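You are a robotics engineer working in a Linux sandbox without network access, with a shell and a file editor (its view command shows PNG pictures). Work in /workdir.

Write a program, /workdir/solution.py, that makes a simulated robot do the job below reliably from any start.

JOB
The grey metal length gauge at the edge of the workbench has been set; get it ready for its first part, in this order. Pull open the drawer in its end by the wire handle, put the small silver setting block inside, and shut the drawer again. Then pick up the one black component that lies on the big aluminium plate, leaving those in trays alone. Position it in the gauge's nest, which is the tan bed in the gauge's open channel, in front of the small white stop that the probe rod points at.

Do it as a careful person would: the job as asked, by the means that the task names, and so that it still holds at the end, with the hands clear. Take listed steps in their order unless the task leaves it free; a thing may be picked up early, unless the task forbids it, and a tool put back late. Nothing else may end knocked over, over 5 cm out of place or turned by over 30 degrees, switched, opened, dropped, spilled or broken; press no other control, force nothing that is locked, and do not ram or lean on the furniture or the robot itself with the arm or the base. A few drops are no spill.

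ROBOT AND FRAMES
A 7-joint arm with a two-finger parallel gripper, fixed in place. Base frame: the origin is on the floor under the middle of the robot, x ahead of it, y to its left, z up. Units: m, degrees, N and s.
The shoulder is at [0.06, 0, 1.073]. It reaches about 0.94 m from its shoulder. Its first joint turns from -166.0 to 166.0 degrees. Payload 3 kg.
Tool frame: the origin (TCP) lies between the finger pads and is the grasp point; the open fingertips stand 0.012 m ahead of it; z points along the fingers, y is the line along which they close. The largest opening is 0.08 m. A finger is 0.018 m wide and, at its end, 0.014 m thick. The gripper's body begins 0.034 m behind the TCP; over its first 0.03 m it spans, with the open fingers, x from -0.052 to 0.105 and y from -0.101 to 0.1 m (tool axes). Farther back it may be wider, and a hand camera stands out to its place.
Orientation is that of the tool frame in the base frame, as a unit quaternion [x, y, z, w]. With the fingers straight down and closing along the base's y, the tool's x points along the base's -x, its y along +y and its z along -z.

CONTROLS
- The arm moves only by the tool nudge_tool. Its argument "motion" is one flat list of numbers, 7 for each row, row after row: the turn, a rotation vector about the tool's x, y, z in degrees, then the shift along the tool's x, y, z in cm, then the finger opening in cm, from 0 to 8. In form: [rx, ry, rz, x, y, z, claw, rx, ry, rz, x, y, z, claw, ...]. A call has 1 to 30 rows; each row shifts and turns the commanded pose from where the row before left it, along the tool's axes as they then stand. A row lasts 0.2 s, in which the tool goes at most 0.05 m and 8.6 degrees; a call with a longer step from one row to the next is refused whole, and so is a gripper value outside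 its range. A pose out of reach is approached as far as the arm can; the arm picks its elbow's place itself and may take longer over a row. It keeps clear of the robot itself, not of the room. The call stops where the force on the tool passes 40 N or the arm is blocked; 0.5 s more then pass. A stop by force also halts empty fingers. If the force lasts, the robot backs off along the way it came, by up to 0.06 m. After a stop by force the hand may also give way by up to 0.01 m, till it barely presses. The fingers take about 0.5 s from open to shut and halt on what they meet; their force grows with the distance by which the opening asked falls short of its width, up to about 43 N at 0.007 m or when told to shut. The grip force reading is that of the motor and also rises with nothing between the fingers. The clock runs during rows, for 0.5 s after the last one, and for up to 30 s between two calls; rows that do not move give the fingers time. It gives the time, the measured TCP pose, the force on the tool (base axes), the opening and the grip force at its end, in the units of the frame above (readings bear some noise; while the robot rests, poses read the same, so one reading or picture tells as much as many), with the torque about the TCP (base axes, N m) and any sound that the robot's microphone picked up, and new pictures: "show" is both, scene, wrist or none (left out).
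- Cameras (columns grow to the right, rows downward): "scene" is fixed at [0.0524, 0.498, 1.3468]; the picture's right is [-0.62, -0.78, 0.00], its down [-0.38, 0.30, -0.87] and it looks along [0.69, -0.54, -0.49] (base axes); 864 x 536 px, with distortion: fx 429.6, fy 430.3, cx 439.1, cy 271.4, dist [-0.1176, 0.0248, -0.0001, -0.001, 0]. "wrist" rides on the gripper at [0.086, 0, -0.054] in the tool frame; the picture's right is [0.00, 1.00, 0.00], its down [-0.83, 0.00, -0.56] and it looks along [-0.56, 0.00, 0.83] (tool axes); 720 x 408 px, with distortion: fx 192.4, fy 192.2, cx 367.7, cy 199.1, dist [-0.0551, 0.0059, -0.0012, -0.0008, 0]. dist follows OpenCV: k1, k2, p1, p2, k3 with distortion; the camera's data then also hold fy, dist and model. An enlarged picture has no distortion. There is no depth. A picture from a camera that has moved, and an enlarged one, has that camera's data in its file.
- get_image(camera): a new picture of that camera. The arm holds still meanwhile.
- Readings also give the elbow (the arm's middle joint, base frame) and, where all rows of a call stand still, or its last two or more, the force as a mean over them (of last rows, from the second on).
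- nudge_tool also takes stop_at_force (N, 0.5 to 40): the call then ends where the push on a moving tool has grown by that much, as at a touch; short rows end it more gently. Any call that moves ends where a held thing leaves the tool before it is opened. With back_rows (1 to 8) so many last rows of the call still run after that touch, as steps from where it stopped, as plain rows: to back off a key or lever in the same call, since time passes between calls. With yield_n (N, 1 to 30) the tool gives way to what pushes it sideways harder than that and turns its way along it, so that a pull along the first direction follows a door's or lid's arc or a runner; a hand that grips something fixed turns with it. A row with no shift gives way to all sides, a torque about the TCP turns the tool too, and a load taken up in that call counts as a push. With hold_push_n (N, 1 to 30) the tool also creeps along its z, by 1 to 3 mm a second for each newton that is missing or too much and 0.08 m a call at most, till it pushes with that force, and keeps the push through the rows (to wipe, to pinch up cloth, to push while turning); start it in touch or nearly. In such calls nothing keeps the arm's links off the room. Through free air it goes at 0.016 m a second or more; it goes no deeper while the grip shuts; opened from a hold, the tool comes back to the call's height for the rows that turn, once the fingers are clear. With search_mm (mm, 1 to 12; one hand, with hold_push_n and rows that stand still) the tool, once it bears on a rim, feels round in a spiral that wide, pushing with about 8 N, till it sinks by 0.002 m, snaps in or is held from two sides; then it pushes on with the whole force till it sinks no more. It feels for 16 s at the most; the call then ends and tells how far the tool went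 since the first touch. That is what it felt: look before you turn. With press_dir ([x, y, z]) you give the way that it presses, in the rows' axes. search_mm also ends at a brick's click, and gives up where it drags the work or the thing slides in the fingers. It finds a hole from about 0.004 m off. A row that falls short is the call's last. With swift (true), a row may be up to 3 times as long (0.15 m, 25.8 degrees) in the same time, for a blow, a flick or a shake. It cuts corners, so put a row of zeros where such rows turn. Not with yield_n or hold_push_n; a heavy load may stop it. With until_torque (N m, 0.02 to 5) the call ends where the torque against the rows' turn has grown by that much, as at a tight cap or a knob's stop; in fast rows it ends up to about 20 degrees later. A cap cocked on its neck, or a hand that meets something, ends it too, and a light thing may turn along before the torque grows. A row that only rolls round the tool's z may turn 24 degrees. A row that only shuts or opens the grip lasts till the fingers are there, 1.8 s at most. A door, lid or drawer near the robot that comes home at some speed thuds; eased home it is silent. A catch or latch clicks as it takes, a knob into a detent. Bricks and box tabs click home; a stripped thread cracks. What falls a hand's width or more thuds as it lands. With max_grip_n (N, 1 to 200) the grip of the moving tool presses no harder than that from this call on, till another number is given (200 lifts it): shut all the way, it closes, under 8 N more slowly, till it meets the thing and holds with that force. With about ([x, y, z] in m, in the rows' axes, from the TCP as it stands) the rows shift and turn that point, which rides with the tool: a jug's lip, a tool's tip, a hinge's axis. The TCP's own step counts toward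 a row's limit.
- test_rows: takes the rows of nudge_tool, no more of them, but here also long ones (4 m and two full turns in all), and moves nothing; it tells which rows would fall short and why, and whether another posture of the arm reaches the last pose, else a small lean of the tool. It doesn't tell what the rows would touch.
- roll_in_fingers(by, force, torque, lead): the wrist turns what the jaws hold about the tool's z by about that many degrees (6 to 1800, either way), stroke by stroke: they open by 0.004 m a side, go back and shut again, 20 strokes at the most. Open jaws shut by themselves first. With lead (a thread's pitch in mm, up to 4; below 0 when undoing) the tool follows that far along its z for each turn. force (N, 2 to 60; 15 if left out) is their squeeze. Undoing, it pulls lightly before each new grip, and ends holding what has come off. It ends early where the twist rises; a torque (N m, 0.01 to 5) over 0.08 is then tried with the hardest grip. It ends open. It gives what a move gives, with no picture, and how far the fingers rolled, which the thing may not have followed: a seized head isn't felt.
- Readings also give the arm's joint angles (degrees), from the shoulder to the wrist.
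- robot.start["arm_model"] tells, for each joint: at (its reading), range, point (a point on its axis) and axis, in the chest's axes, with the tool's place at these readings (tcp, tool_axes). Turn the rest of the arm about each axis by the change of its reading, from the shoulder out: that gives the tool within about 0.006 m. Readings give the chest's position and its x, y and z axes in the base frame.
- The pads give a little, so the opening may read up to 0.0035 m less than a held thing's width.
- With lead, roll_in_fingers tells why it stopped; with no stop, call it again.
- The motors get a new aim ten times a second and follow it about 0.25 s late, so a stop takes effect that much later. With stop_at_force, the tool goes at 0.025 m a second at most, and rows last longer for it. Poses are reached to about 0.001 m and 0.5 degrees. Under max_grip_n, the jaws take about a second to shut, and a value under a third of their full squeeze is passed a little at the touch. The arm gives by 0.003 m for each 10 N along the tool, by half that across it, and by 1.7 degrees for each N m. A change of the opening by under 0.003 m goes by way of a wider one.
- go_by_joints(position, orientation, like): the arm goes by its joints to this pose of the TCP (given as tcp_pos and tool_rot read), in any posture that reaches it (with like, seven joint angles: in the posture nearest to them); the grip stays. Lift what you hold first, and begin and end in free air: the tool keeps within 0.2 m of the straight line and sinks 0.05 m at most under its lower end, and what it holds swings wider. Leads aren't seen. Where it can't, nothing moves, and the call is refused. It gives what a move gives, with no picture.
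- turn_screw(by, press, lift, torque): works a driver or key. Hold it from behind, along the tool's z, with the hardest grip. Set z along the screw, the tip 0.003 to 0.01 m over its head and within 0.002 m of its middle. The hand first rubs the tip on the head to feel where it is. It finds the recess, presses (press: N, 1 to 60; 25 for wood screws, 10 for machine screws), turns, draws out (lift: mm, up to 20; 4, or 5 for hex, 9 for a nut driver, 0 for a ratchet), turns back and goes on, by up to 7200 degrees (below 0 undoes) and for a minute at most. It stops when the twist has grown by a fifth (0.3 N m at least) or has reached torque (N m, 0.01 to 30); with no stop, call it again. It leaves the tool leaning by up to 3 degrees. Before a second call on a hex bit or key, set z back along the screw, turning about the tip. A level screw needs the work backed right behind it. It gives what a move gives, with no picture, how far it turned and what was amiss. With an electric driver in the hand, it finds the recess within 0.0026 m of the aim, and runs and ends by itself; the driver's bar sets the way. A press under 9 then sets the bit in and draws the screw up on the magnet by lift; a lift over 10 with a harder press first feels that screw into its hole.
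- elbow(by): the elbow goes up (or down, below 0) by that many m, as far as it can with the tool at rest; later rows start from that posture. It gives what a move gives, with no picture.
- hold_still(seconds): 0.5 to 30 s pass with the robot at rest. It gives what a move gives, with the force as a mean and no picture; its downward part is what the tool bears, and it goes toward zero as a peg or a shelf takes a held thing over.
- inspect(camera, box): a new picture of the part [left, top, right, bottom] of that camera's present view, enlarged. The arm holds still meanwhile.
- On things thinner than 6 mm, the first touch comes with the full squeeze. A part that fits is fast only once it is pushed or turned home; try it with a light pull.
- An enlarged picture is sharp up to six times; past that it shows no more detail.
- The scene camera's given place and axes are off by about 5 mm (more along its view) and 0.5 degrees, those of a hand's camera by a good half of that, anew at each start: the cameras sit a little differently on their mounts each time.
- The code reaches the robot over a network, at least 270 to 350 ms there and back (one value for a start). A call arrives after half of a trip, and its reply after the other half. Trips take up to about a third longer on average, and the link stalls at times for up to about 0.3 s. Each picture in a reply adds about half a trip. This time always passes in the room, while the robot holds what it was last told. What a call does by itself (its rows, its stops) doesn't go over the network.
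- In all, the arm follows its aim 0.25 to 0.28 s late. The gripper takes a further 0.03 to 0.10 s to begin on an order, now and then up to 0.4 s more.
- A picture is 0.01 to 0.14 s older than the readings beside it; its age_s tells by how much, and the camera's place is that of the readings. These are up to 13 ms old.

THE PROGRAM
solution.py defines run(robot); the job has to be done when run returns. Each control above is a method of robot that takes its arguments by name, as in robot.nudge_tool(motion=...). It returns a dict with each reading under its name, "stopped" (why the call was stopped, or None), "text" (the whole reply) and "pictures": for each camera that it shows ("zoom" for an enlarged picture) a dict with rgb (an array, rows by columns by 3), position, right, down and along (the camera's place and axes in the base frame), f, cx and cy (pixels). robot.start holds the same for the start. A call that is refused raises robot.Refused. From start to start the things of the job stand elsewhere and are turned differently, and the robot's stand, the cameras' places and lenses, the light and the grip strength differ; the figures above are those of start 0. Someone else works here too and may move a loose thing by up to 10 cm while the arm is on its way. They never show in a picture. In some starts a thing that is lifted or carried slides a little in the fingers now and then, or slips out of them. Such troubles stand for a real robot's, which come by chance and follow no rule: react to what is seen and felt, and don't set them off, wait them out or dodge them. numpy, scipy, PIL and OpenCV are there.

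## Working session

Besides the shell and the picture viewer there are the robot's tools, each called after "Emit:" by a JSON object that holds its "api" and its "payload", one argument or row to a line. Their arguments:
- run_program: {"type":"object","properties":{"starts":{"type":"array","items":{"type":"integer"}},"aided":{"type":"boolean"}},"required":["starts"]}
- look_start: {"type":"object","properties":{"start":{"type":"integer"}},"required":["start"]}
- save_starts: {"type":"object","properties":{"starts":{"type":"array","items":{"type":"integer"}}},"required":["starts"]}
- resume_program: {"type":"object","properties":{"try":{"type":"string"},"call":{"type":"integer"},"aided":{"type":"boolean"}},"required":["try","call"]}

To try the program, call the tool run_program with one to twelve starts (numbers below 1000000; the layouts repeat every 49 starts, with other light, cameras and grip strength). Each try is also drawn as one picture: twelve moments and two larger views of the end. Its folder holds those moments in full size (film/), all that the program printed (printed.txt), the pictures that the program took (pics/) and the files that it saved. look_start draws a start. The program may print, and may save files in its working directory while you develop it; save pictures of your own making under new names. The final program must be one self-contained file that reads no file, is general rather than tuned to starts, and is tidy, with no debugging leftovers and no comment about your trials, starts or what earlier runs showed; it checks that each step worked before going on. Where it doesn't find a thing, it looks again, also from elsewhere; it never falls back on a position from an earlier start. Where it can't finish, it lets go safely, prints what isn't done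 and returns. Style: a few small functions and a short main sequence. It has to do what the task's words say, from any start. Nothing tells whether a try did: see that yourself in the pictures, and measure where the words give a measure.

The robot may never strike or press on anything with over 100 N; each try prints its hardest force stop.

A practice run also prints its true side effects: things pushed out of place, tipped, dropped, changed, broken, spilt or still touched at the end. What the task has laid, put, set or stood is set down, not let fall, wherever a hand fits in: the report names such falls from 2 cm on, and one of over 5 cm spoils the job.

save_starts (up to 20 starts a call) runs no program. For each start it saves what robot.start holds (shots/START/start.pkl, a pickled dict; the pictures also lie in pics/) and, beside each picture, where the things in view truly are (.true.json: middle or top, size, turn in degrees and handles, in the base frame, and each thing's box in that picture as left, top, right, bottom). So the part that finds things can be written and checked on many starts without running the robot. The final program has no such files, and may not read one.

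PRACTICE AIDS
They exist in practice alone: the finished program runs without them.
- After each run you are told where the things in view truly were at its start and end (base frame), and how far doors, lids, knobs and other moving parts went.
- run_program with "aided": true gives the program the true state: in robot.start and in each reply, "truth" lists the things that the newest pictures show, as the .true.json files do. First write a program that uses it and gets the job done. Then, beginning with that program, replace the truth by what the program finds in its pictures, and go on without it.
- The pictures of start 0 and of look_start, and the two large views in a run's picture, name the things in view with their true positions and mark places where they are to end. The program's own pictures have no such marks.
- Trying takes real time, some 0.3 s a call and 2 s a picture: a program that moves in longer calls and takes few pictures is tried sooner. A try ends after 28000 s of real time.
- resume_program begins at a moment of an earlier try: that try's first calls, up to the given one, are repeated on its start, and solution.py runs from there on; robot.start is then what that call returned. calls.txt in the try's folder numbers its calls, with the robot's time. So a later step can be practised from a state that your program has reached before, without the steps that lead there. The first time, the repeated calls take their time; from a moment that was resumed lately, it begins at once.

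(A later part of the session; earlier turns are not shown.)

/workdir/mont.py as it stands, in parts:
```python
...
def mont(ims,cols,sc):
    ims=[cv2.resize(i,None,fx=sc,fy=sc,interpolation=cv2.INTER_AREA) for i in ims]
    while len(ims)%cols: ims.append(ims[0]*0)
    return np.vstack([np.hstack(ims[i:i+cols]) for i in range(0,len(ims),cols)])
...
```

Emit:
{"api": "run_program", "payload": {
  "starts": [4001,4005,4009,4013,4018,4022,4026,4030,4035,4039,4043,4047]
}}

```text
start 4001: the program ran to its end; ended at 196 s after 94 calls; force stops 0; side effects: none; picture: runs/037_start4001/film.png
truly, at the start (base frame, m): gauge drawer middle [0.181, 0.454, 0.79], slid to 0.0 (shut 0.0, open 0.15); setting block middle [0.17, 0.449, 0.837], turned -166.0 degrees; finished component middle [0.439, 0.779, 0.868], turned 31.0 degrees; gauge nest top [0.205, 0.65, 0.832], turned 90.0 degrees; reset button middle [0.417, 0.216, 0.837], slid to -0.0 (shut 0.0, open 0.004); gauge button middle [0.417, 0.167, 0.837], slid to -0.0 (shut 0.0, open 0.004); nip button middle [0.417, 0.117, 0.837], slid to -0.0 (shut 0.0, open 0.004); bench power switch middle [0.417, 0.065, 0.84], turned to 90.0 degrees (shut 0.0, open 90.0); raw component middle [0.53, 0.263, 0.787], turned 93.0 degrees; second left bristle tips middle [0.532, 0.485, 0.928], slid to -0.0 (shut 0.0, open 0.028); raw component middle [0.52, 0.315, 0.787], turned 90.0 degrees; raw component middle [0.582, 0.263, 0.787], turned 97.0 degrees; ink pad middle [0.54, 0.105, 0.788], turned 90.0 degrees; first left bristle tips middle [0.567, 0.481, 0.928], slid to -0.0 (shut 0.0, open 0.028); first far bristle tips middle [0.504, 0.5, 0.928], slid to -0.0 (shut 0.0, open 0.028); parts tray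 middle [0.55, 0.315, 0.786], turned 90.0 degrees
truly, at the end (base frame, m): gauge drawer middle [0.181, 0.454, 0.79], slid to 0.0 (shut 0.0, open 0.15); finished component middle [0.204, 0.651, 0.835], turned -178.0 degrees; gauge nest top [0.205, 0.65, 0.832], turned 90.0 degrees; steel rod middle [0.185, 0.571, 0.836], turned 90.0 degrees; gauge probe middle [0.205, 0.731, 0.836], slid to -0.0 (shut 0.0, open 0.036); nylon shim middle [0.168, 0.809, 0.902], turned 90.0 degrees; thin air tube middle [0.095, 0.652, 0.821]; nylon shim middle [0.168, 0.819, 0.902], turned 90.0 degrees; long nylon shim middle [0.207, 0.833, 0.902], turned 90.0 degrees; finished component middle [0.339, 0.551, 0.824], turned 90.0 degrees; finished component middle [0.338, 0.584, 0.807], turned 89.0 degrees; finished component middle [0.295, 0.518, 0.807], turned 91.0 degrees; finished component middle [0.338, 0.518, 0.824], turned 89.0 degrees; finished component middle [0.382, 0.584, 0.824], turned 91.0 degrees; blister tray middle [0.402, 0.519, 0.839], turned 90.0 degrees; blister tray middle [0.403, 0.518, 0.822], turned 90.0 degrees
truly, parts that move: gauge drawer slides from 0 (shut) to 150 (open) mm: 0 at the start, 0 to 131.2 on the way, 0 at the end; reset button slides from 0 (shut) to 4 (open) mm: -0 at the start, -0 to -0 on the way, -0 at the end; gauge button slides from 0 (shut) to 4 (open) mm: -0 at the start, -0 to -0 on the way, -0 at the end; nip button slides from 0 (shut) to 4 (open) mm: -0 at the start, -0 to -0 on the way, -0 at the end; bench power switch turns from 0 (shut) to 90 (open) degrees: 90 at the start, 90 to 90 on the way, 90 at the end; second left bristle tips slides from 0 (shut) to 28 (open) mm: -0 at the start, -0 to -0 on the way, -0 at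 the end; first left bristle tips slides from 0 (shut) to 28 (open) mm: -0 at the start, -0 to -0 on the way, -0 at the end; first far bristle tips slides from 0 (shut) to 28 (open) mm: -0 at the start, -0 to -0 on the way, -0 at the end

start 4005: the program ran to its end; ended at 152 s after 71 calls; force stops 0; side effects: none; picture: runs/037_start4005/film.png
truly, at the start (base frame, m): gauge drawer middle [0.591, 0.263, 0.79], slid to 0.0 (shut 0.0, open 0.15); setting block middle [0.535, 0.257, 0.837], turned 5.0 degrees; finished component middle [0.867, 0.259, 0.868], turned 134.0 degrees; gauge nest top [0.746, 0.385, 0.832], turned 45.0 degrees; reset button middle [0.589, -0.072, 0.837], slid to -0.0 (shut 0.0, open 0.004); gauge button middle [0.554, -0.106, 0.837], slid to -0.0 (shut 0.0, open 0.004); finished component middle [0.7, 0.151, 0.824], turned 44.0 degrees; finished component middle [0.731, 0.12, 0.824], turned 46.0 degrees; finished component middle [0.761, 0.091, 0.841], turned 44.0 degrees; finished component middle [0.693, 0.205, 0.824], turned 45.0 degrees; nip button middle [0.519, -0.142, 0.837], slid to -0.0 (shut 0.0, open 0.004); finished component middle [0.724, 0.174, 0.824], turned 46.0 degrees; finished component middle [0.693, 0.204, 0.807], turned 45.0 degrees; finished component middle [0.754, 0.144, 0.824], turned 43.0 degrees; first far bristle tips middle [0.851, 0.068, 0.928], slid to -0.0 (shut 0.0, open 0.028); finished component middle [0.792, 0.06, 0.841], turned 45.0 degrees
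truly, at the end (base frame, m): gauge drawer middle [0.591, 0.263, 0.79], slid to -0.0 (shut 0.0, open 0.15); finished component middle [0.745, 0.385, 0.835], turned 136.0 degrees; gauge nest top [0.746, 0.385, 0.832], turned 45.0 degrees; steel rod middle [0.676, 0.343, 0.836], turned 45.0 degrees; gauge probe middle [0.803, 0.443, 0.836], slid to -0.0 (shut 0.0, open 0.036); thin air tube middle [0.67, 0.464, 0.821]; long nylon shim middle [0.877, 0.512, 0.902], turned 45.0 degrees; finished component middle [0.771, 0.221, 0.824], turned 45.0 degrees; finished component middle [0.793, 0.244, 0.807], turned 44.0 degrees; finished component middle [0.716, 0.228, 0.807], turned 46.0 degrees; finished component middle [0.693, 0.205, 0.824], turned 45.0 degrees; finished component middle [0.747, 0.197, 0.824], turned 44.0 degrees; finished component middle [0.824, 0.213, 0.824], turned 46.0 degrees; finished component middle [0.693, 0.204, 0.807], turned 45.0 degrees; finished component middle [0.724, 0.174, 0.824], turned 46.0 degrees; blister tray middle [0.793, 0.153, 0.839], turned 45.0 degrees
truly, parts that move: gauge drawer slides from 0 (shut) to 150 (open) mm: 0 at the start, 0 to 129.6 on the way, -0 at the end; reset button slides from 0 (shut) to 4 (open) mm: -0 at the start, -0 to -0 on the way, -0 at the end; gauge button slides from 0 (shut) to 4 (open) mm: -0 at the start, -0 to -0 on the way, -0 at the end; nip button slides from 0 (shut) to 4 (open) mm: -0 at the start, -0 to -0 on the way, -0 at the end; first far bristle tips slides from 0 (shut) to 28 (open) mm: -0 at the start, -0 to -0 on the way, -0 at the end; bench power switch turns from 0 (shut) to 90 (open) degrees: 90 at the start, 90 to 90 on the way, 90 at the end; gauge probe slides from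 0 (shut) to 36 (open) mm: -0 at the start, -0 to -0 on the way, -0 at the end; second far bristle tips slides from 0 (shut) to 28 (open) mm: -0 at the start, -0 to -0 on the way, -0 at the end

start 4009: the program ran to its end; ended at 152 s after 72 calls; force stops 0; side effects: none; picture: runs/037_start4009/film.png
truly, at the start (base frame, m): gauge drawer middle [0.231, 0.404, 0.79], slid to 0.0 (shut 0.0, open 0.15); setting block middle [0.271, 0.399, 0.837], turned 126.0 degrees; finished component middle [0.536, 0.699, 0.868], turned -32.0 degrees; gauge nest top [0.255, 0.6, 0.832], turned 90.0 degrees; steel rod middle [0.235, 0.521, 0.836], turned 90.0 degrees; thin air tube middle [0.146, 0.602, 0.821]; gauge probe middle [0.255, 0.681, 0.836], slid to -0.0 (shut 0.0, open 0.036); finished component middle [0.346, 0.435, 0.824], turned 90.0 degrees; nylon shim middle [0.218, 0.759, 0.902], turned 90.0 degrees; nylon shim middle [0.218, 0.769, 0.902], turned 90.0 degrees; finished component middle [0.346, 0.468, 0.807], turned 91.0 degrees; finished component middle [0.346, 0.435, 0.807], turned 90.0 degrees; finished component middle [0.389, 0.468, 0.824], turned 89.0 degrees; finished component middle [0.389, 0.501, 0.824], turned 90.0 degrees; finished component middle [0.389, 0.435, 0.824], turned 91.0 degrees; long nylon shim middle [0.258, 0.783, 0.902], turned 90.0 degrees
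truly, at the end (base frame, m): gauge drawer middle [0.231, 0.404, 0.79], slid to 0.0 (shut 0.0, open 0.15); finished component middle [0.255, 0.598, 0.835], turned 1.0 degrees; gauge nest top [0.255, 0.6, 0.832], turned 90.0 degrees; steel rod middle [0.235, 0.521, 0.836], turned 90.0 degrees; gauge probe middle [0.255, 0.681, 0.836], slid to -0.0 (shut 0.0, open 0.036); nylon shim middle [0.218, 0.759, 0.902], turned 90.0 degrees; thin air tube middle [0.146, 0.602, 0.821]; nylon shim middle [0.218, 0.769, 0.902], turned 90.0 degrees; long nylon shim middle [0.258, 0.783, 0.902], turned 90.0 degrees; finished component middle [0.389, 0.501, 0.824], turned 90.0 degrees; finished component middle [0.388, 0.534, 0.807], turned 89.0 degrees; finished component middle [0.346, 0.468, 0.807], turned 91.0 degrees; finished component middle [0.346, 0.435, 0.824], turned 90.0 degrees; finished component middle [0.389, 0.468, 0.824], turned 89.0 degrees; finished component middle [0.432, 0.534, 0.824], turned 91.0 degrees; finished component middle [0.389, 0.435, 0.824], turned 91.0 degrees
truly, parts that move: gauge drawer slides from 0 (shut) to 150 (open) mm: 0 at the start, 0 to 130.7 on the way, 0 at the end; gauge probe slides from 0 (shut) to 36 (open) mm: -0 at the start, -0 to -0 on the way, -0 at the end; reset button slides from 0 (shut) to 4 (open) mm: -0 at the start, -0 to -0 on the way, -0 at the end; gauge button slides from 0 (shut) to 4 (open) mm: -0 at the start, -0 to -0 on the way, -0 at the end; nip button slides from 0 (shut) to 4 (open) mm: -0 at the start, -0 to -0 on the way, -0 at the end; bench power switch turns from 0 (shut) to 90 (open) degrees: 90 at the start, 90 to 90 on the way, 90 at the end; second far bristle tips slides from 0 (shut) to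 28 (open) mm: -0 at the start, -0 to -0 on the way, -0 at the end; far nipper jaw turns from 0 (shut) to 7 (open) degrees: 7 at the start, 7 to 7 on the way, 7 at the end

start 4013: the program ran to its end; ended at 148 s after 71 calls; force stops 0; side effects: none; picture: runs/037_start4013/film.png
truly, at the start (base frame, m): gauge drawer middle [0.373, 0.237, 0.79], slid to 0.0 (shut 0.0, open 0.15); setting block middle [0.332, 0.269, 0.837], turned 75.0 degrees; finished component middle [0.305, 0.581, 0.868], turned 63.0 degrees; gauge nest top [0.251, 0.392, 0.832], turned 135.0 degrees; second far bristle tips middle [0.543, 0.516, 0.928], slid to -0.0 (shut 0.0, open 0.028); far nipper jaw middle [0.567, 0.541, 0.951], turned to 7.0 degrees (shut 0.0, open 7.0); first far bristle tips middle [0.569, 0.497, 0.928], slid to -0.0 (shut 0.0, open 0.028); steel rod middle [0.293, 0.323, 0.836], turned 135.0 degrees; finished component middle [0.416, 0.417, 0.824], turned 135.0 degrees; second far bristle tuft middle [0.543, 0.516, 0.895], turned to -0.0 degrees (shut 0.0, open 50.0); finished component middle [0.439, 0.394, 0.824], turned 134.0 degrees; finished component middle [0.423, 0.471, 0.824], turned 136.0 degrees; blister tray middle [0.484, 0.439, 0.839], turned 135.0 degrees; finished component middle [0.432, 0.34, 0.824], turned 135.0 degrees; finished component middle [0.462, 0.37, 0.824], turned 136.0 degrees; first far bristle tuft middle [0.569, 0.497, 0.895], turned to -0.0 degrees (shut 0.0, open 50.0)
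truly, at the end (base frame, m): gauge drawer middle [0.373, 0.237, 0.79], slid to -0.0 (shut 0.0, open 0.15); finished component middle [0.251, 0.393, 0.835], turned 45.0 degrees; gauge nest top [0.251, 0.392, 0.832], turned 135.0 degrees; steel rod middle [0.293, 0.323, 0.836], turned 135.0 degrees; gauge probe middle [0.194, 0.45, 0.836], slid to -0.0 (shut 0.0, open 0.036); thin air tube middle [0.173, 0.316, 0.821]; finished component middle [0.416, 0.417, 0.824], turned 135.0 degrees; finished component middle [0.392, 0.44, 0.807], turned 134.0 degrees; finished component middle [0.409, 0.363, 0.807], turned 136.0 degrees; finished component middle [0.432, 0.34, 0.824], turned 135.0 degrees; finished component middle [0.439, 0.394, 0.824], turned 134.0 degrees; finished component middle [0.423, 0.471, 0.824], turned 136.0 degrees; finished component middle [0.462, 0.37, 0.824], turned 136.0 degrees; blister tray middle [0.484, 0.439, 0.839], turned 135.0 degrees; finished component middle [0.485, 0.347, 0.824], turned 134.0 degrees; finished component middle [0.493, 0.4, 0.824], turned 133.0 degrees
truly, parts that move: gauge drawer slides from 0 (shut) to 150 (open) mm: 0 at the start, 0 to 131.8 on the way, -0 at the end; second far bristle tips slides from 0 (shut) to 28 (open) mm: -0 at the start, -0 to -0 on the way, -0 at the end; far nipper jaw turns from 0 (shut) to 7 (open) degrees: 7 at the start, 7 to 7 on the way, 7 at the end; first far bristle tips slides from 0 (shut) to 28 (open) mm: -0 at the start, -0 to -0 on the way, -0 at the end; second far bristle tuft turns from 0 (shut) to 50 (open) degrees: -0 at the start, -0 to -0 on the way, -0 at the end; first far bristle tuft turns from 0 (shut) to 50 (open) degrees: -0 at the start, -0 to -0 on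 the way, -0 at the end; reset button slides from 0 (shut) to 4 (open) mm: -0 at the start, -0 to -0 on the way, -0 at the end; gauge button slides from 0 (shut) to 4 (open) mm: -0 at the start, -0 to -0 on the way, -0 at the end

start 4018: the program ran to its end; ended at 183 s after 94 calls; force stops 0; side effects: none; picture: runs/037_start4018/film.png
truly, at the start (base frame, m): gauge drawer middle [0.554, -0.231, 0.79], slid to 0.0 (shut 0.0, open 0.15); setting block middle [0.495, -0.251, 0.837], turned -6.0 degrees; finished component middle [0.814, -0.371, 0.868], turned -36.0 degrees; gauge nest top [0.75, -0.255, 0.832], turned 0.0 degrees; reset button middle [0.316, -0.467, 0.837], slid to -0.0 (shut 0.0, open 0.004); gauge button middle [0.267, -0.467, 0.837], slid to -0.0 (shut 0.0, open 0.004); nip button middle [0.217, -0.467, 0.837], slid to -0.0 (shut 0.0, open 0.004); bench power switch middle [0.164, -0.467, 0.84], turned to 90.0 degrees (shut 0.0, open 90.0); finished component middle [0.552, -0.388, 0.824], turned -1.0 degrees; finished component middle [0.553, -0.474, 0.841], turned -1.0 degrees; finished component middle [0.552, -0.431, 0.824], turned 1.0 degrees; first far bristle tips middle [0.6, -0.554, 0.928], slid to -0.0 (shut 0.0, open 0.028); second left bristle tips middle [0.585, -0.583, 0.928], slid to -0.0 (shut 0.0, open 0.028); finished component middle [0.553, -0.517, 0.841], turned 0.0 degrees; raw component middle [0.363, -0.58, 0.787], turned 3.0 degrees; finished component middle [0.585, -0.389, 0.824], turned 1.0 degrees
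truly, at the end (base frame, m): gauge drawer middle [0.554, -0.231, 0.79], slid to 0.0 (shut 0.0, open 0.15); finished component middle [0.75, -0.255, 0.835], turned -89.0 degrees; gauge nest top [0.75, -0.255, 0.832], turned 0.0 degrees; steel rod middle [0.671, -0.236, 0.836], turned 0.0 degrees; gauge probe middle [0.831, -0.255, 0.836], slid to -0.0 (shut 0.0, open 0.036); thin air tube middle [0.752, -0.146, 0.821]; long nylon shim middle [0.933, -0.258, 0.902], turned 0.0 degrees; finished component middle [0.651, -0.389, 0.824], turned 0.0 degrees; finished component middle [0.684, -0.388, 0.807], turned -1.0 degrees; finished component middle [0.618, -0.346, 0.807], turned 1.0 degrees; finished component middle [0.585, -0.346, 0.824], turned 0.0 degrees; finished component middle [0.618, -0.389, 0.824], turned -1.0 degrees; finished component middle [0.684, -0.432, 0.824], turned 1.0 degrees; finished component middle [0.585, -0.389, 0.824], turned 1.0 degrees; blister tray middle [0.618, -0.452, 0.839], turned 0.0 degrees; finished component middle [0.552, -0.388, 0.824], turned -1.0 degrees
truly, parts that move: gauge drawer slides from 0 (shut) to 150 (open) mm: 0 at the start, 0 to 128.8 on the way, 0 at the end; reset button slides from 0 (shut) to 4 (open) mm: -0 at the start, -0 to -0 on the way, -0 at the end; gauge button slides from 0 (shut) to 4 (open) mm: -0 at the start, -0 to -0 on the way, -0 at the end; nip button slides from 0 (shut) to 4 (open) mm: -0 at the start, -0 to -0 on the way, -0 at the end; bench power switch turns from 0 (shut) to 90 (open) degrees: 90 at the start, 90 to 90 on the way, 90 at the end; first far bristle tips slides from 0 (shut) to 28 (open) mm: -0 at the start, -0 to -0 on the way, -0 at the end; second left bristle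 tips slides from 0 (shut) to 28 (open) mm: -0 at the start, -0 to -0 on the way, -0 at the end; gauge probe slides from 0 (shut) to 36 (open) mm: -0 at the start, -0 to -0 on the way, -0 at the end

start 4022: the program ran to its end; ended at 174 s after 87 calls; force stops 0; side effects: none; picture: runs/037_start4022/film.png
truly, at the start (base frame, m): gauge drawer middle [0.263, -0.52, 0.79], slid to 0.0 (shut 0.0, open 0.15); setting block middle [0.332, -0.578, 0.837], turned -123.0 degrees; gauge drawer tray top [0.254, -0.51, 0.778], turned -45.0 degrees; finished component middle [0.231, -0.807, 0.868], turned 113.0 degrees; gauge nest top [0.386, -0.675, 0.832], turned -45.0 degrees; steel rod middle [0.344, -0.606, 0.836], turned -45.0 degrees
truly, at the end (base frame, m): finished component middle [0.385, -0.675, 0.835], turned -133.0 degrees; gauge nest top [0.386, -0.675, 0.832], turned -45.0 degrees; steel rod middle [0.344, -0.606, 0.836], turned -45.0 degrees; gauge probe middle [0.443, -0.733, 0.836], slid to -0.0 (shut 0.0, open 0.036); nylon shim middle [0.524, -0.761, 0.902], turned -45.0 degrees; thin air tube middle [0.464, -0.599, 0.821]; long nylon shim middle [0.513, -0.806, 0.902], turned -45.0 degrees; finished component middle [0.221, -0.7, 0.824], turned -45.0 degrees; finished component middle [0.245, -0.723, 0.807], turned -46.0 degrees; finished component middle [0.228, -0.646, 0.807], turned -44.0 degrees; finished component middle [0.198, -0.676, 0.824], turned -46.0 degrees; finished component middle [0.214, -0.753, 0.824], turned -44.0 degrees; blister tray middle [0.153, -0.722, 0.839], turned -45.0 degrees; finished component middle [0.144, -0.683, 0.824], turned -47.0 degrees; blister tray middle [0.152,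 -0.722, 0.822], turned -45.0 degrees; finished component middle [0.184, -0.784, 0.807], turned -44.0 degrees
truly, parts that move: gauge drawer slides from 0 (shut) to 150 (open) mm: 0 at the start, 0 to 130 on the way, -0 at the end; reset button slides from 0 (shut) to 4 (open) mm: -0 at the start, -0 to -0 on the way, -0 at the end; gauge button slides from 0 (shut) to 4 (open) mm: -0 at the start, -0 to -0 on the way, -0 at the end; nip button slides from 0 (shut) to 4 (open) mm: -0 at the start, -0 to -0 on the way, -0 at the end; bench power switch turns from 0 (shut) to 90 (open) degrees: 90 at the start, 90 to 90 on the way, 90 at the end; gauge probe slides from 0 (shut) to 36 (open) mm: -0 at the start, -0 to -0 on the way, -0 at the end; second far bristle tips slides from 0 (shut) to 28 (open) mm: -0 at the start, -0 to -0 on the way, -0 at the end; far nipper jaw turns from 0 (shut) to 7 (open) degrees: 7 at the start, 7 to 7 on the way, 7 at the end

start 4026: the program ran to its end; ended at 153 s after 71 calls; force stops 0; side effects: none; picture: runs/037_start4026/film.png
truly, at the start (base frame, m): gauge drawer middle [0.263, -0.52, 0.79], slid to 0.0 (shut 0.0, open 0.15); setting block middle [0.347, -0.521, 0.837], turned 27.0 degrees; gauge drawer tray top [0.254, -0.51, 0.778], turned -45.0 degrees; finished component middle [0.278, -0.769, 0.868], turned 88.0 degrees; gauge nest top [0.386, -0.675, 0.832], turned -45.0 degrees; steel rod middle [0.344, -0.606, 0.836], turned -45.0 degrees; finished component middle [0.205, -0.623, 0.824], turned -45.0 degrees; finished component middle [0.205, -0.622, 0.807], turned -45.0 degrees; thin air tube middle [0.464, -0.599, 0.821]; finished component middle [0.151, -0.63, 0.824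], turned -46.0 degrees; finished component middle [0.228, -0.646, 0.807], turned -44.0 degrees; finished component middle [0.174, -0.653, 0.824], turned -44.0 degrees; finished component middle [0.198, -0.676, 0.824], turned -46.0 degrees; finished component middle [0.121, -0.66, 0.824], turned -44.0 degrees; finished component middle [0.221, -0.7, 0.824], turned -45.0 degrees; finished component middle [0.144, -0.683, 0.824], turned -47.0 degrees
truly, at the end (base frame, m): gauge drawer middle [0.263, -0.52, 0.79], slid to 0.0 (shut 0.0, open 0.15); finished component middle [0.386, -0.675, 0.835], turned 46.0 degrees; gauge nest top [0.386, -0.675, 0.832], turned -45.0 degrees; steel rod middle [0.344, -0.606, 0.836], turned -45.0 degrees; gauge probe middle [0.443, -0.733, 0.836], slid to -0.0 (shut 0.0, open 0.036); thin air tube middle [0.464, -0.599, 0.821]; long nylon shim middle [0.513, -0.806, 0.902], turned -45.0 degrees; finished component middle [0.221, -0.7, 0.824], turned -45.0 degrees; finished component middle [0.245, -0.723, 0.807], turned -46.0 degrees; finished component middle [0.228, -0.646, 0.807], turned -44.0 degrees; finished component middle [0.205, -0.623, 0.824], turned -45.0 degrees; finished component middle [0.198, -0.676, 0.824], turned -46.0 degrees; finished component middle [0.214, -0.753, 0.824], turned -44.0 degrees; finished component middle [0.205, -0.622, 0.807], turned -45.0 degrees; finished component middle [0.174, -0.653, 0.824], turned -44.0 degrees; blister tray middle [0.153, -0.722, 0.839], turned -45.0 degrees
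truly, parts that move: gauge drawer slides from 0 (shut) to 150 (open) mm: 0 at the start, 0 to 130.1 on the way, 0 at the end; reset button slides from 0 (shut) to 4 (open) mm: -0 at the start, -0 to -0 on the way, -0 at the end; gauge button slides from 0 (shut) to 4 (open) mm: -0 at the start, -0 to -0 on the way, -0 at the end; nip button slides from 0 (shut) to 4 (open) mm: -0 at the start, -0 to -0 on the way, -0 at the end; bench power switch turns from 0 (shut) to 90 (open) degrees: 90 at the start, 90 to 90 on the way, 90 at the end; gauge probe slides from 0 (shut) to 36 (open) mm: -0 at the start, -0 to -0 on the way, -0 at the end; second far bristle tips slides from 0 (shut) to 28 (open) mm: -0 at the start, -0 to -0 on the way, -0 at the end; second far bristle tuft turns from 0 (shut) to 50 (open) degrees: -0 at the start, -0 to -0 on the way, -0 at the end

start 4030: the program ran to its end; ended at 254 s after 108 calls; force stops 0; side effects: none; picture: runs/037_start4030/film.png
truly, at the start (base frame, m): gauge drawer middle [0.193, -0.59, 0.79], slid to 0.0 (shut 0.0, open 0.15); setting block middle [0.258, -0.565, 0.837], turned -32.0 degrees; finished component middle [0.323, -0.878, 0.868], turned 89.0 degrees; gauge nest top [0.315, -0.746, 0.832], turned -45.0 degrees; steel rod middle [0.273, -0.676, 0.836], turned -45.0 degrees; finished component middle [0.134, -0.693, 0.824], turned -45.0 degrees; finished component middle [0.134, -0.693, 0.807], turned -45.0 degrees; finished component middle [0.08, -0.7, 0.824], turned -46.0 degrees; finished component middle [0.157, -0.716, 0.807], turned -44.0 degrees; thin air tube middle [0.393, -0.67, 0.821]; finished component middle [0.103, -0.724, 0.824], turned -44.0 degrees
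truly, at the end (base frame, m): gauge drawer middle [0.193, -0.59, 0.79], slid to -0.0 (shut 0.0, open 0.15); finished component middle [0.315, -0.745, 0.835], turned 45.0 degrees; gauge nest top [0.315, -0.746, 0.832], turned -45.0 degrees; steel rod middle [0.273, -0.676, 0.836], turned -45.0 degrees; gauge probe middle [0.372, -0.803, 0.836], slid to -0.0 (shut 0.0, open 0.036); nylon shim middle [0.453, -0.832, 0.902], turned -45.0 degrees; thin air tube middle [0.393, -0.67, 0.821]; nylon shim middle [0.46, -0.839, 0.902], turned -45.0 degrees; long nylon shim middle [0.442, -0.877, 0.902], turned -45.0 degrees; finished component middle [0.15, -0.771, 0.824], turned -45.0 degrees; finished component middle [0.174, -0.793, 0.807], turned -46.0 degrees; finished component middle [0.157, -0.716, 0.807], turned -44.0 degrees; finished component middle [0.127, -0.747, 0.824], turned -46.0 degrees; finished component middle [0.143, -0.824, 0.824], turned -44.0 degrees; blister tray middle [0.082, -0.793, 0.839], turned -45.0 degrees; blister tray middle [0.081, -0.793, 0.822], turned -45.0 degrees
truly, parts that move: gauge drawer slides from 0 (shut) to 150 (open) mm: 0 at the start, 0 to 129.5 on the way, -0 at the end; reset button slides from 0 (shut) to 4 (open) mm: -0 at the start, -0 to -0 on the way, -0 at the end; gauge button slides from 0 (shut) to 4 (open) mm: -0 at the start, -0 to -0 on the way, -0 at the end; nip button slides from 0 (shut) to 4 (open) mm: -0 at the start, -0 to -0 on the way, -0 at the end; bench power switch turns from 0 (shut) to 90 (open) degrees: 90 at the start, 90 to 90 on the way, 90 at the end; gauge probe slides from 0 (shut) to 36 (open) mm: -0 at the start, -0 to -0 on the way, -0 at the end; second far bristle tips slides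 from 0 (shut) to 28 (open) mm: -0 at the start, -0 to -0 on the way, -0 at the end

start 4035: the program ran to its end; ended at 224 s after 105 calls; force stops 0; side effects: none; picture: runs/037_start4035/film.png
truly, at the start (base frame, m): gauge drawer middle [0.161, 0.52, 0.79], slid to 0.0 (shut 0.0, open 0.15); setting block middle [0.124, 0.583, 0.837], turned 175.0 degrees; finished component middle [0.205, 0.849, 0.868], turned 113.0 degrees; gauge nest top [0.039, 0.675, 0.832], turned 135.0 degrees; thin air tube middle [-0.04, 0.599, 0.821]; nylon shim middle [-0.107, 0.768, 0.902], turned 135.0 degrees; steel rod middle [0.081, 0.606, 0.836], turned 135.0 degrees; long nylon shim middle [-0.088, 0.806, 0.902], turned 135.0 degrees; gauge probe middle [-0.018, 0.733, 0.836], slid to -0.0 (shut 0.0, open 0.036)
truly, at the end (base frame, m): gauge drawer middle [0.161, 0.52, 0.79], slid to -0.0 (shut 0.0, open 0.15); finished component middle [0.039, 0.675, 0.835], turned 46.0 degrees; gauge nest top [0.039, 0.675, 0.832], turned 135.0 degrees; steel rod middle [0.081, 0.606, 0.836], turned 135.0 degrees; gauge probe middle [-0.018, 0.733, 0.836], slid to -0.0 (shut 0.0, open 0.036); thin air tube middle [-0.04, 0.599, 0.821]; long nylon shim middle [-0.088, 0.806, 0.902], turned 135.0 degrees; finished component middle [0.204, 0.7, 0.824], turned 135.0 degrees; finished component middle [0.18, 0.723, 0.807], turned 134.0 degrees; finished component middle [0.196, 0.646, 0.807], turned 136.0 degrees; finished component middle [0.22, 0.623, 0.824], turned 135.0 degrees; finished component middle [0.227, 0.676, 0.824], turned 134.0 degrees; finished component middle [0.211, 0.754, 0.824], turned 136.0 degrees; finished component middle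 [0.22, 0.622, 0.807], turned 135.0 degrees; finished component middle [0.25, 0.653, 0.824], turned 136.0 degrees; blister tray middle [0.272, 0.722, 0.839], turned 135.0 degrees
truly, parts that move: gauge drawer slides from 0 (shut) to 150 (open) mm: 0 at the start, 0 to 130.5 on the way, -0 at the end; gauge probe slides from 0 (shut) to 36 (open) mm: -0 at the start, -0 to -0 on the way, -0 at the end; reset button slides from 0 (shut) to 4 (open) mm: -0 at the start, -0 to -0 on the way, -0 at the end; gauge button slides from 0 (shut) to 4 (open) mm: -0 at the start, -0 to -0 on the way, -0 at the end; nip button slides from 0 (shut) to 4 (open) mm: -0 at the start, -0 to -0 on the way, -0 at the end; bench power switch turns from 0 (shut) to 90 (open) degrees: 90 at the start, 90 to 90 on the way, 90 at the end; second far bristle tips slides from 0 (shut) to 28 (open) mm: -0 at the start, -0 to -0 on the way, -0 at the end; far nipper jaw turns from 0 (shut) to 7 (open) degrees: 7 at the start, 7 to 7 on the way, 7 at the end

start 4039: the program ran to its end; ended at 154 s after 71 calls; force stops 0; side effects: none; picture: runs/037_start4039/film.png
truly, at the start (base frame, m): gauge drawer middle [0.604, -0.331, 0.79], slid to 0.0 (shut 0.0, open 0.15); setting block middle [0.604, -0.293, 0.837], turned -73.0 degrees; finished component middle [0.791, -0.477, 0.868], turned -115.0 degrees; gauge nest top [0.8, -0.355, 0.832], turned 0.0 degrees; bench power switch middle [0.214, -0.567, 0.84], turned to 90.0 degrees (shut 0.0, open 90.0); nip button middle [0.267, -0.567, 0.837], slid to -0.0 (shut 0.0, open 0.004); gauge button middle [0.317, -0.567, 0.837], slid to -0.0 (shut 0.0, open 0.004); reset button middle [0.366, -0.567, 0.837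], slid to -0.0 (shut 0.0, open 0.004); parts scale middle [0.05, -0.6, 0.789], turned 0.0 degrees; parts scale tare button middle [0.105, -0.686, 0.799], slid to -0.0 (shut 0.0, open 0.002); ink pad middle [0.255, -0.69, 0.788], turned 0.0 degrees
truly, at the end (base frame, m): gauge drawer middle [0.604, -0.331, 0.79], slid to 0.0 (shut 0.0, open 0.15); finished component middle [0.796, -0.354, 0.835], turned -88.0 degrees; gauge nest top [0.8, -0.355, 0.832], turned 0.0 degrees; steel rod middle [0.721, -0.336, 0.836], turned 0.0 degrees; gauge probe middle [0.881, -0.355, 0.836], slid to -0.0 (shut 0.0, open 0.036); thin air tube middle [0.802, -0.246, 0.821]; long nylon shim middle [0.983, -0.358, 0.902], turned 0.0 degrees; finished component middle [0.701, -0.489, 0.824], turned 0.0 degrees; finished component middle [0.734, -0.488, 0.807], turned -1.0 degrees; finished component middle [0.668, -0.446, 0.807], turned 1.0 degrees; finished component middle [0.635, -0.446, 0.824], turned 0.0 degrees; finished component middle [0.668, -0.489, 0.824], turned -1.0 degrees; finished component middle [0.734, -0.532, 0.824], turned 1.0 degrees; finished component middle [0.635, -0.489, 0.824], turned 1.0 degrees; blister tray middle [0.668, -0.552, 0.839], turned 0.0 degrees; finished component middle [0.602, -0.488, 0.824], turned -1.0 degrees
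truly, parts that move: gauge drawer slides from 0 (shut) to 150 (open) mm: 0 at the start, 0 to 131.3 on the way, 0 at the end; bench power switch turns from 0 (shut) to 90 (open) degrees: 90 at the start, 90 to 90 on the way, 90 at the end; nip button slides from 0 (shut) to 4 (open) mm: -0 at the start, -0 to -0 on the way, -0 at the end; gauge button slides from 0 (shut) to 4 (open) mm: -0 at the start, -0 to -0 on the way, -0 at the end; reset button slides from 0 (shut) to 4 (open) mm: -0 at the start, -0 to -0 on the way, -0 at the end; parts scale tare button slides from 0 (shut) to 2 (open) mm: -0 at the start, -0 to -0 on the way, -0 at the end; gauge probe slides from 0 (shut) to 36 (open) mm: -0 at the start, -0 to -0 on the way, -0 at the end; second far bristle tips slides from 0 (shut) to 28 (open) mm: -0 at the start, -0 to -0 on the way, -0 at the end

start 4043: the program ran to its end; ended at 173 s after 86 calls; force stops 0; side effects: none; picture: runs/037_start4043/film.png
truly, at the start (base frame, m): gauge drawer middle [0.59, -0.09, 0.79], slid to 0.0 (shut 0.0, open 0.15); setting block middle [0.564, -0.104, 0.837], turned 51.0 degrees; finished component middle [0.923, 0.012, 0.868], turned -149.0 degrees; gauge nest top [0.746, 0.032, 0.832], turned 45.0 degrees; thin air tube middle [0.67, 0.11, 0.821]; steel rod middle [0.676, -0.01, 0.836], turned 45.0 degrees
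truly, at the end (base frame, m): gauge drawer middle [0.59, -0.09, 0.79], slid to -0.0 (shut 0.0, open 0.15); finished component middle [0.745, 0.032, 0.835], turned 135.0 degrees; gauge nest top [0.746, 0.032, 0.832], turned 45.0 degrees; steel rod middle [0.676, -0.01, 0.836], turned 45.0 degrees; gauge probe middle [0.803, 0.089, 0.836], slid to -0.0 (shut 0.0, open 0.036); thin air tube middle [0.67, 0.11, 0.821]; long nylon shim middle [0.877, 0.159, 0.902], turned 45.0 degrees; finished component middle [0.771, -0.133, 0.824], turned 45.0 degrees; finished component middle [0.793, -0.109, 0.807], turned 44.0 degrees; finished component middle [0.716, -0.126, 0.807], turned 46.0 degrees; finished component middle [0.693, -0.149, 0.824], turned 45.0 degrees; finished component middle [0.747, -0.156, 0.824], turned 44.0 degrees; finished component middle [0.824, -0.14, 0.824], turned 46.0 degrees; finished component middle [0.693, -0.149, 0.807], turned 45.0 degrees; finished component middle [0.724, -0.18, 0.824], turned 46.0 degrees; blister tray middle [0.793, -0.201, 0.839], turned 45.0 degrees
truly, parts that move: gauge drawer slides from 0 (shut) to 150 (open) mm: 0 at the start, 0 to 131.2 on the way, -0 at the end; reset button slides from 0 (shut) to 4 (open) mm: -0 at the start, -0 to -0 on the way, -0 at the end; gauge button slides from 0 (shut) to 4 (open) mm: -0 at the start, -0 to -0 on the way, -0 at the end; nip button slides from 0 (shut) to 4 (open) mm: -0 at the start, -0 to -0 on the way, -0 at the end; bench power switch turns from 0 (shut) to 90 (open) degrees: 90 at the start, 90 to 90 on the way, 90 at the end; gauge probe slides from 0 (shut) to 36 (open) mm: -0 at the start, -0 to -0 on the way, -0 at the end; second far bristle tips slides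 from 0 (shut) to 28 (open) mm: -0 at the start, -0 to -0 on the way, -0 at the end

start 4047: the program ran to its end; ended at 168 s after 77 calls; force stops 0; side effects: none; picture: runs/037_start4047/film.png
truly, at the start (base frame, m): gauge drawer middle [0.193, -0.59, 0.79], slid to 0.0 (shut 0.0, open 0.15); setting block middle [0.255, -0.648, 0.837], turned 65.0 degrees; finished component middle [0.173, -0.878, 0.868], turned -44.0 degrees; gauge nest top [0.315, -0.746, 0.832], turned -45.0 degrees; finished component middle [0.08, -0.7, 0.824], turned -46.0 degrees; finished component middle [0.134, -0.693, 0.824], turned -45.0 degrees; finished component middle [0.103, -0.724, 0.824], turned -44.0 degrees; finished component middle [0.134, -0.693, 0.807], turned -45.0 degrees; finished component middle [0.05, -0.731, 0.824], turned -44.0 degrees; finished component middle [0.02, -0.761, 0.841], turned -46.0 degrees; finished component middle [0.127, -0.747, 0.824], turned -46.0 degrees; reset button middle [-0.142, -0.589, 0.837], slid to -0.0 (shut 0.0, open 0.004); finished component middle [0.073, -0.754, 0.824], turned -47.0 degrees; steel rod middle [0.273, -0.676, 0.836], turned -45.0 degrees; finished component middle [0.157, -0.716, 0.807], turned -44.0 degrees; first far bristle tips middle [-0.003, -0.851, 0.928], slid to -0.0 (shut 0.0, open 0.028)
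truly, at the end (base frame, m): gauge drawer middle [0.193, -0.59, 0.79], slid to -0.0 (shut 0.0, open 0.15); finished component middle [0.314, -0.745, 0.835], turned 46.0 degrees; gauge nest top [0.315, -0.746, 0.832], turned -45.0 degrees; steel rod middle [0.273, -0.676, 0.836], turned -45.0 degrees; gauge probe middle [0.372, -0.803, 0.836], slid to -0.0 (shut 0.0, open 0.036); nylon shim middle [0.453, -0.832, 0.902], turned -45.0 degrees; thin air tube middle [0.393, -0.67, 0.821]; long nylon shim middle [0.442, -0.877, 0.902], turned -45.0 degrees; finished component middle [0.15, -0.771, 0.824], turned -45.0 degrees; finished component middle [0.174, -0.793, 0.807], turned -46.0 degrees; finished component middle [0.157, -0.716, 0.807], turned -44.0 degrees; finished component middle [0.127, -0.747, 0.824], turned -46.0 degrees; finished component middle [0.143, -0.824, 0.824], turned -44.0 degrees; blister tray middle [0.082, -0.793, 0.839], turned -45.0 degrees; blister tray middle [0.081, -0.793, 0.822], turned -45.0 degrees; finished component middle [0.113, -0.854, 0.807], turned -44.0 degrees
truly, parts that move: gauge drawer slides from 0 (shut) to 150 (open) mm: 0 at the start, 0 to 131.7 on the way, -0 at the end; reset button slides from 0 (shut) to 4 (open) mm: -0 at the start, -0 to -0 on the way, -0 at the end; first far bristle tips slides from 0 (shut) to 28 (open) mm: -0 at the start, -0 to -0 on the way, -0 at the end; gauge button slides from 0 (shut) to 4 (open) mm: -0 at the start, -0 to -0 on the way, -0 at the end; nip button slides from 0 (shut) to 4 (open) mm: -0 at the start, -0 to -0 on the way, -0 at the end; bench power switch turns from 0 (shut) to 90 (open) degrees: 90 at the start, 90 to 90 on the way, 90 at the end; gauge probe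 slides from 0 (shut) to 36 (open) mm: -0 at the start, -0 to -0 on the way, -0 at the end; second far bristle tips slides from 0 (shut) to 28 (open) mm: -0 at the start, -0 to -0 on the way, -0 at the end
```

```bash
cd /workdir && cp solution.py final_b.py && for d in runs/037_start*; do echo "$d printed: [$(cat $d/printed.txt)] pics: $(ls $d/pics | grep png | tr '\n' ' ' | sed 's/_zoom.png//g; s/.png//g')"; done; cat mont.py
```

```text
runs/037_start4001 printed: [] pics: 000_scene 000_wrist 002_wrist 006 009 011 027 031 037 041 058 077 080 084 099 103 118 
runs/037_start4005 printed: [] pics: 000_scene 000_wrist 002_wrist 007 009 012 028 032 049 068 072 075 092 
runs/037_start4009 printed: [] pics: 000_scene 000_wrist 002_wrist 006 009 011 027 031 048 069 072 076 092 
runs/037_start4013 printed: [] pics: 000_scene 000_wrist 002_wrist 006 009 011 027 031 048 067 070 075 091 
runs/037_start4018 printed: [] pics: 000_scene 000_wrist 002_wrist 006 008 011 027 031 037 041 058 077 080 084 098 102 117 
runs/037_start4022 printed: [] pics: 000_scene 000_wrist 002_wrist 006 009 011 027 030 047 067 070 074 094 099 109 
runs/037_start4026 printed: [] pics: 000_scene 000_wrist 002_wrist 006 009 011 027 031 048 067 070 075 091 
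runs/037_start4030 printed: [] pics: 000_scene 000_wrist 002_wrist 006 009 011 027 030 047 066 070 078 092 100 117 120 135 
runs/037_start4035 printed: [] pics: 000_scene 000_wrist 002_wrist 006 009 011 027 031 045 048 053 070 088 091 098 112 116 131 
runs/037_start4039 printed: [] pics: 000_scene 000_wrist 002_wrist 006 009 011 027 031 048 067 070 074 090 
runs/037_start4043 printed: [] pics: 000_scene 000_wrist 002_wrist 006 009 011 027 030 047 067 070 074 089 092 108 
runs/037_start4047 printed: [] pics: 000_scene 000_wrist 002_wrist 006 009 011 027 030 047 067 070 074 078 081 097 
import pickle,cv2,numpy as np,sys
def mont(ims,cols,sc):
    ims=[cv2.resize(i,None,fx=sc,fy=sc,interpolation=cv2.INTER_AREA) for i in ims]
    while len(ims)%cols: ims.append(ims[0]*0)
    return np.vstack([np.hstack(ims[i:i+cols]) for i in range(0,len(ims),cols)])
if __name__=='__main__':
  for cam in('scene','wrist'):
    for k,(a,b) in enumerate([(0,16),(16,32),(32,49)]):
        ims=[]
        for s in range(a,b):
            im=pickle.load(open(f'shots/{s}/start.pkl','rb'))['pictures'][cam]['rgb'][...,::-1].copy()
            cv2.putText(im,str(s),(10,40),0,1.3,(0,255,255),3); ims.append(im)
        cv2.imwrite(f'v/m_{cam}{k}.png',mont(ims,4,0.55 if cam=='scene' else .66))
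```

```bash
cd /workdir && python3 - <<'E'
import cv2,glob,numpy as np
from mont import mont
T={4001:58,4005:49,4009:48,4013:48,4018:58,4022:47,4026:48,4030:47,4035:70,4039:48,4043:47,4047:47}
ims=[];ends=[]
for s,n in T.items():
    im=cv2.imread(f'runs/037_start{s}/pics/{n:03d}_zoom.png'); im=cv2.resize(im,(480,272),interpolation=cv2.INTER_AREA); cv2.putText(im,str(s),(10,30),0,.9,(0,255,255),2); ims.append(im)
    im=cv2.imread(sorted(glob.glob(f'runs/037_start{s}/pics/*_zoom.png'))[-1]); im=cv2.resize(im,(480,272),interpolation=cv2.INTER_AREA); cv2.putText(im,str(s),(10,30),0,.9,(0,255,255),2); ends.append(im)
cv2.imwrite('v/tray37.png',mont(ims,3,1)); cv2.imwrite('v/nest37.png',mont(ends,3,1))
rows=[]
for s in (4001,4018,4035,4047):
    fs=sorted(glob.glob(f'runs/037_start{s}/pics/*_zoom.png'))[3:]
    if s==4047: fs=fs[3:]
    r=[]
    for f in fs[:6]:
        im=cv2.resize(cv2.imread(f),(320,181),interpolation=cv2.INTER_AREA); cv2.putText(im,f'{s} {f[-12:-9]}',(6,20),0,.6,(0,255,255),2); r.append(im)
    while len(r)<6: r.append(r[0]*0)
    rows+=r
cv2.imwrite('v/extra37.png',mont(rows,6,1))
E
for s in 4001 4018 4035; do echo == $s; sed -n 22,50p runs/037_start$s/calls.txt | awk '{printf "%s:%s:%s ", $1,$2,substr($4,1,4)}'; echo; done
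```

```text
== 4001
22:49.3:nudg 23:50.7:nudg 24:51.0:insp 25:52.3:nudg 26:53.7:nudg 27:55.0:nudg 28:57.9:nudg 29:58.1:insp 30:61.8:nudg 31:63.3:nudg 32:63.6:insp 33:65.3:nudg 34:68.9:nudg 35:69.9:nudg 36:71.5:nudg 37:75.8:nudg 38:81.9:nudg 39:83.5:nudg 40:84.5:nudg 41:85.8:nudg 42:87.7:nudg 43:89.4:nudg 44:90.7:nudg 45:91.0:insp 46:92.4:nudg 47:96.8:nudg 48:98.4:nudg 49:100.1:nudg 50:101.3:nudg 
== 4018
22:46.0:nudg 23:47.5:nudg 24:47.8:insp 25:49.0:nudg 26:50.2:nudg 27:51.5:nudg 28:52.9:nudg 29:53.2:insp 30:55.2:nudg 31:56.6:nudg 32:56.9:insp 33:58.6:nudg 34:62.6:nudg 35:63.6:nudg 36:65.7:nudg 37:68.1:nudg 38:74.5:nudg 39:76.1:nudg 40:77.2:nudg 41:78.4:nudg 42:80.2:nudg 43:82.0:nudg 44:83.2:nudg 45:83.5:insp 46:84.9:nudg 47:89.3:nudg 48:90.9:nudg 49:92.7:nudg 50:93.9:nudg 
== 4035
22:50.1:nudg 23:51.5:nudg 24:51.9:insp 25:53.7:nudg 26:57.6:nudg 27:58.6:nudg 28:60.3:nudg 29:63.1:nudg 30:64.2:nudg 31:65.5:nudg 32:66.9:nudg 33:70.2:nudg 34:71.4:nudg 35:71.8:insp 36:73.3:nudg 37:74.9:nudg 38:75.2:insp 39:79.8:nudg 40:81.3:nudg 41:81.7:insp 42:83.4:nudg 43:87.4:nudg 44:88.5:nudg 45:90.1:nudg 46:95.2:nudg 47:101.1:nudg 48:102.8:nudg 49:103.8:nudg 50:105.1:nudg 
```

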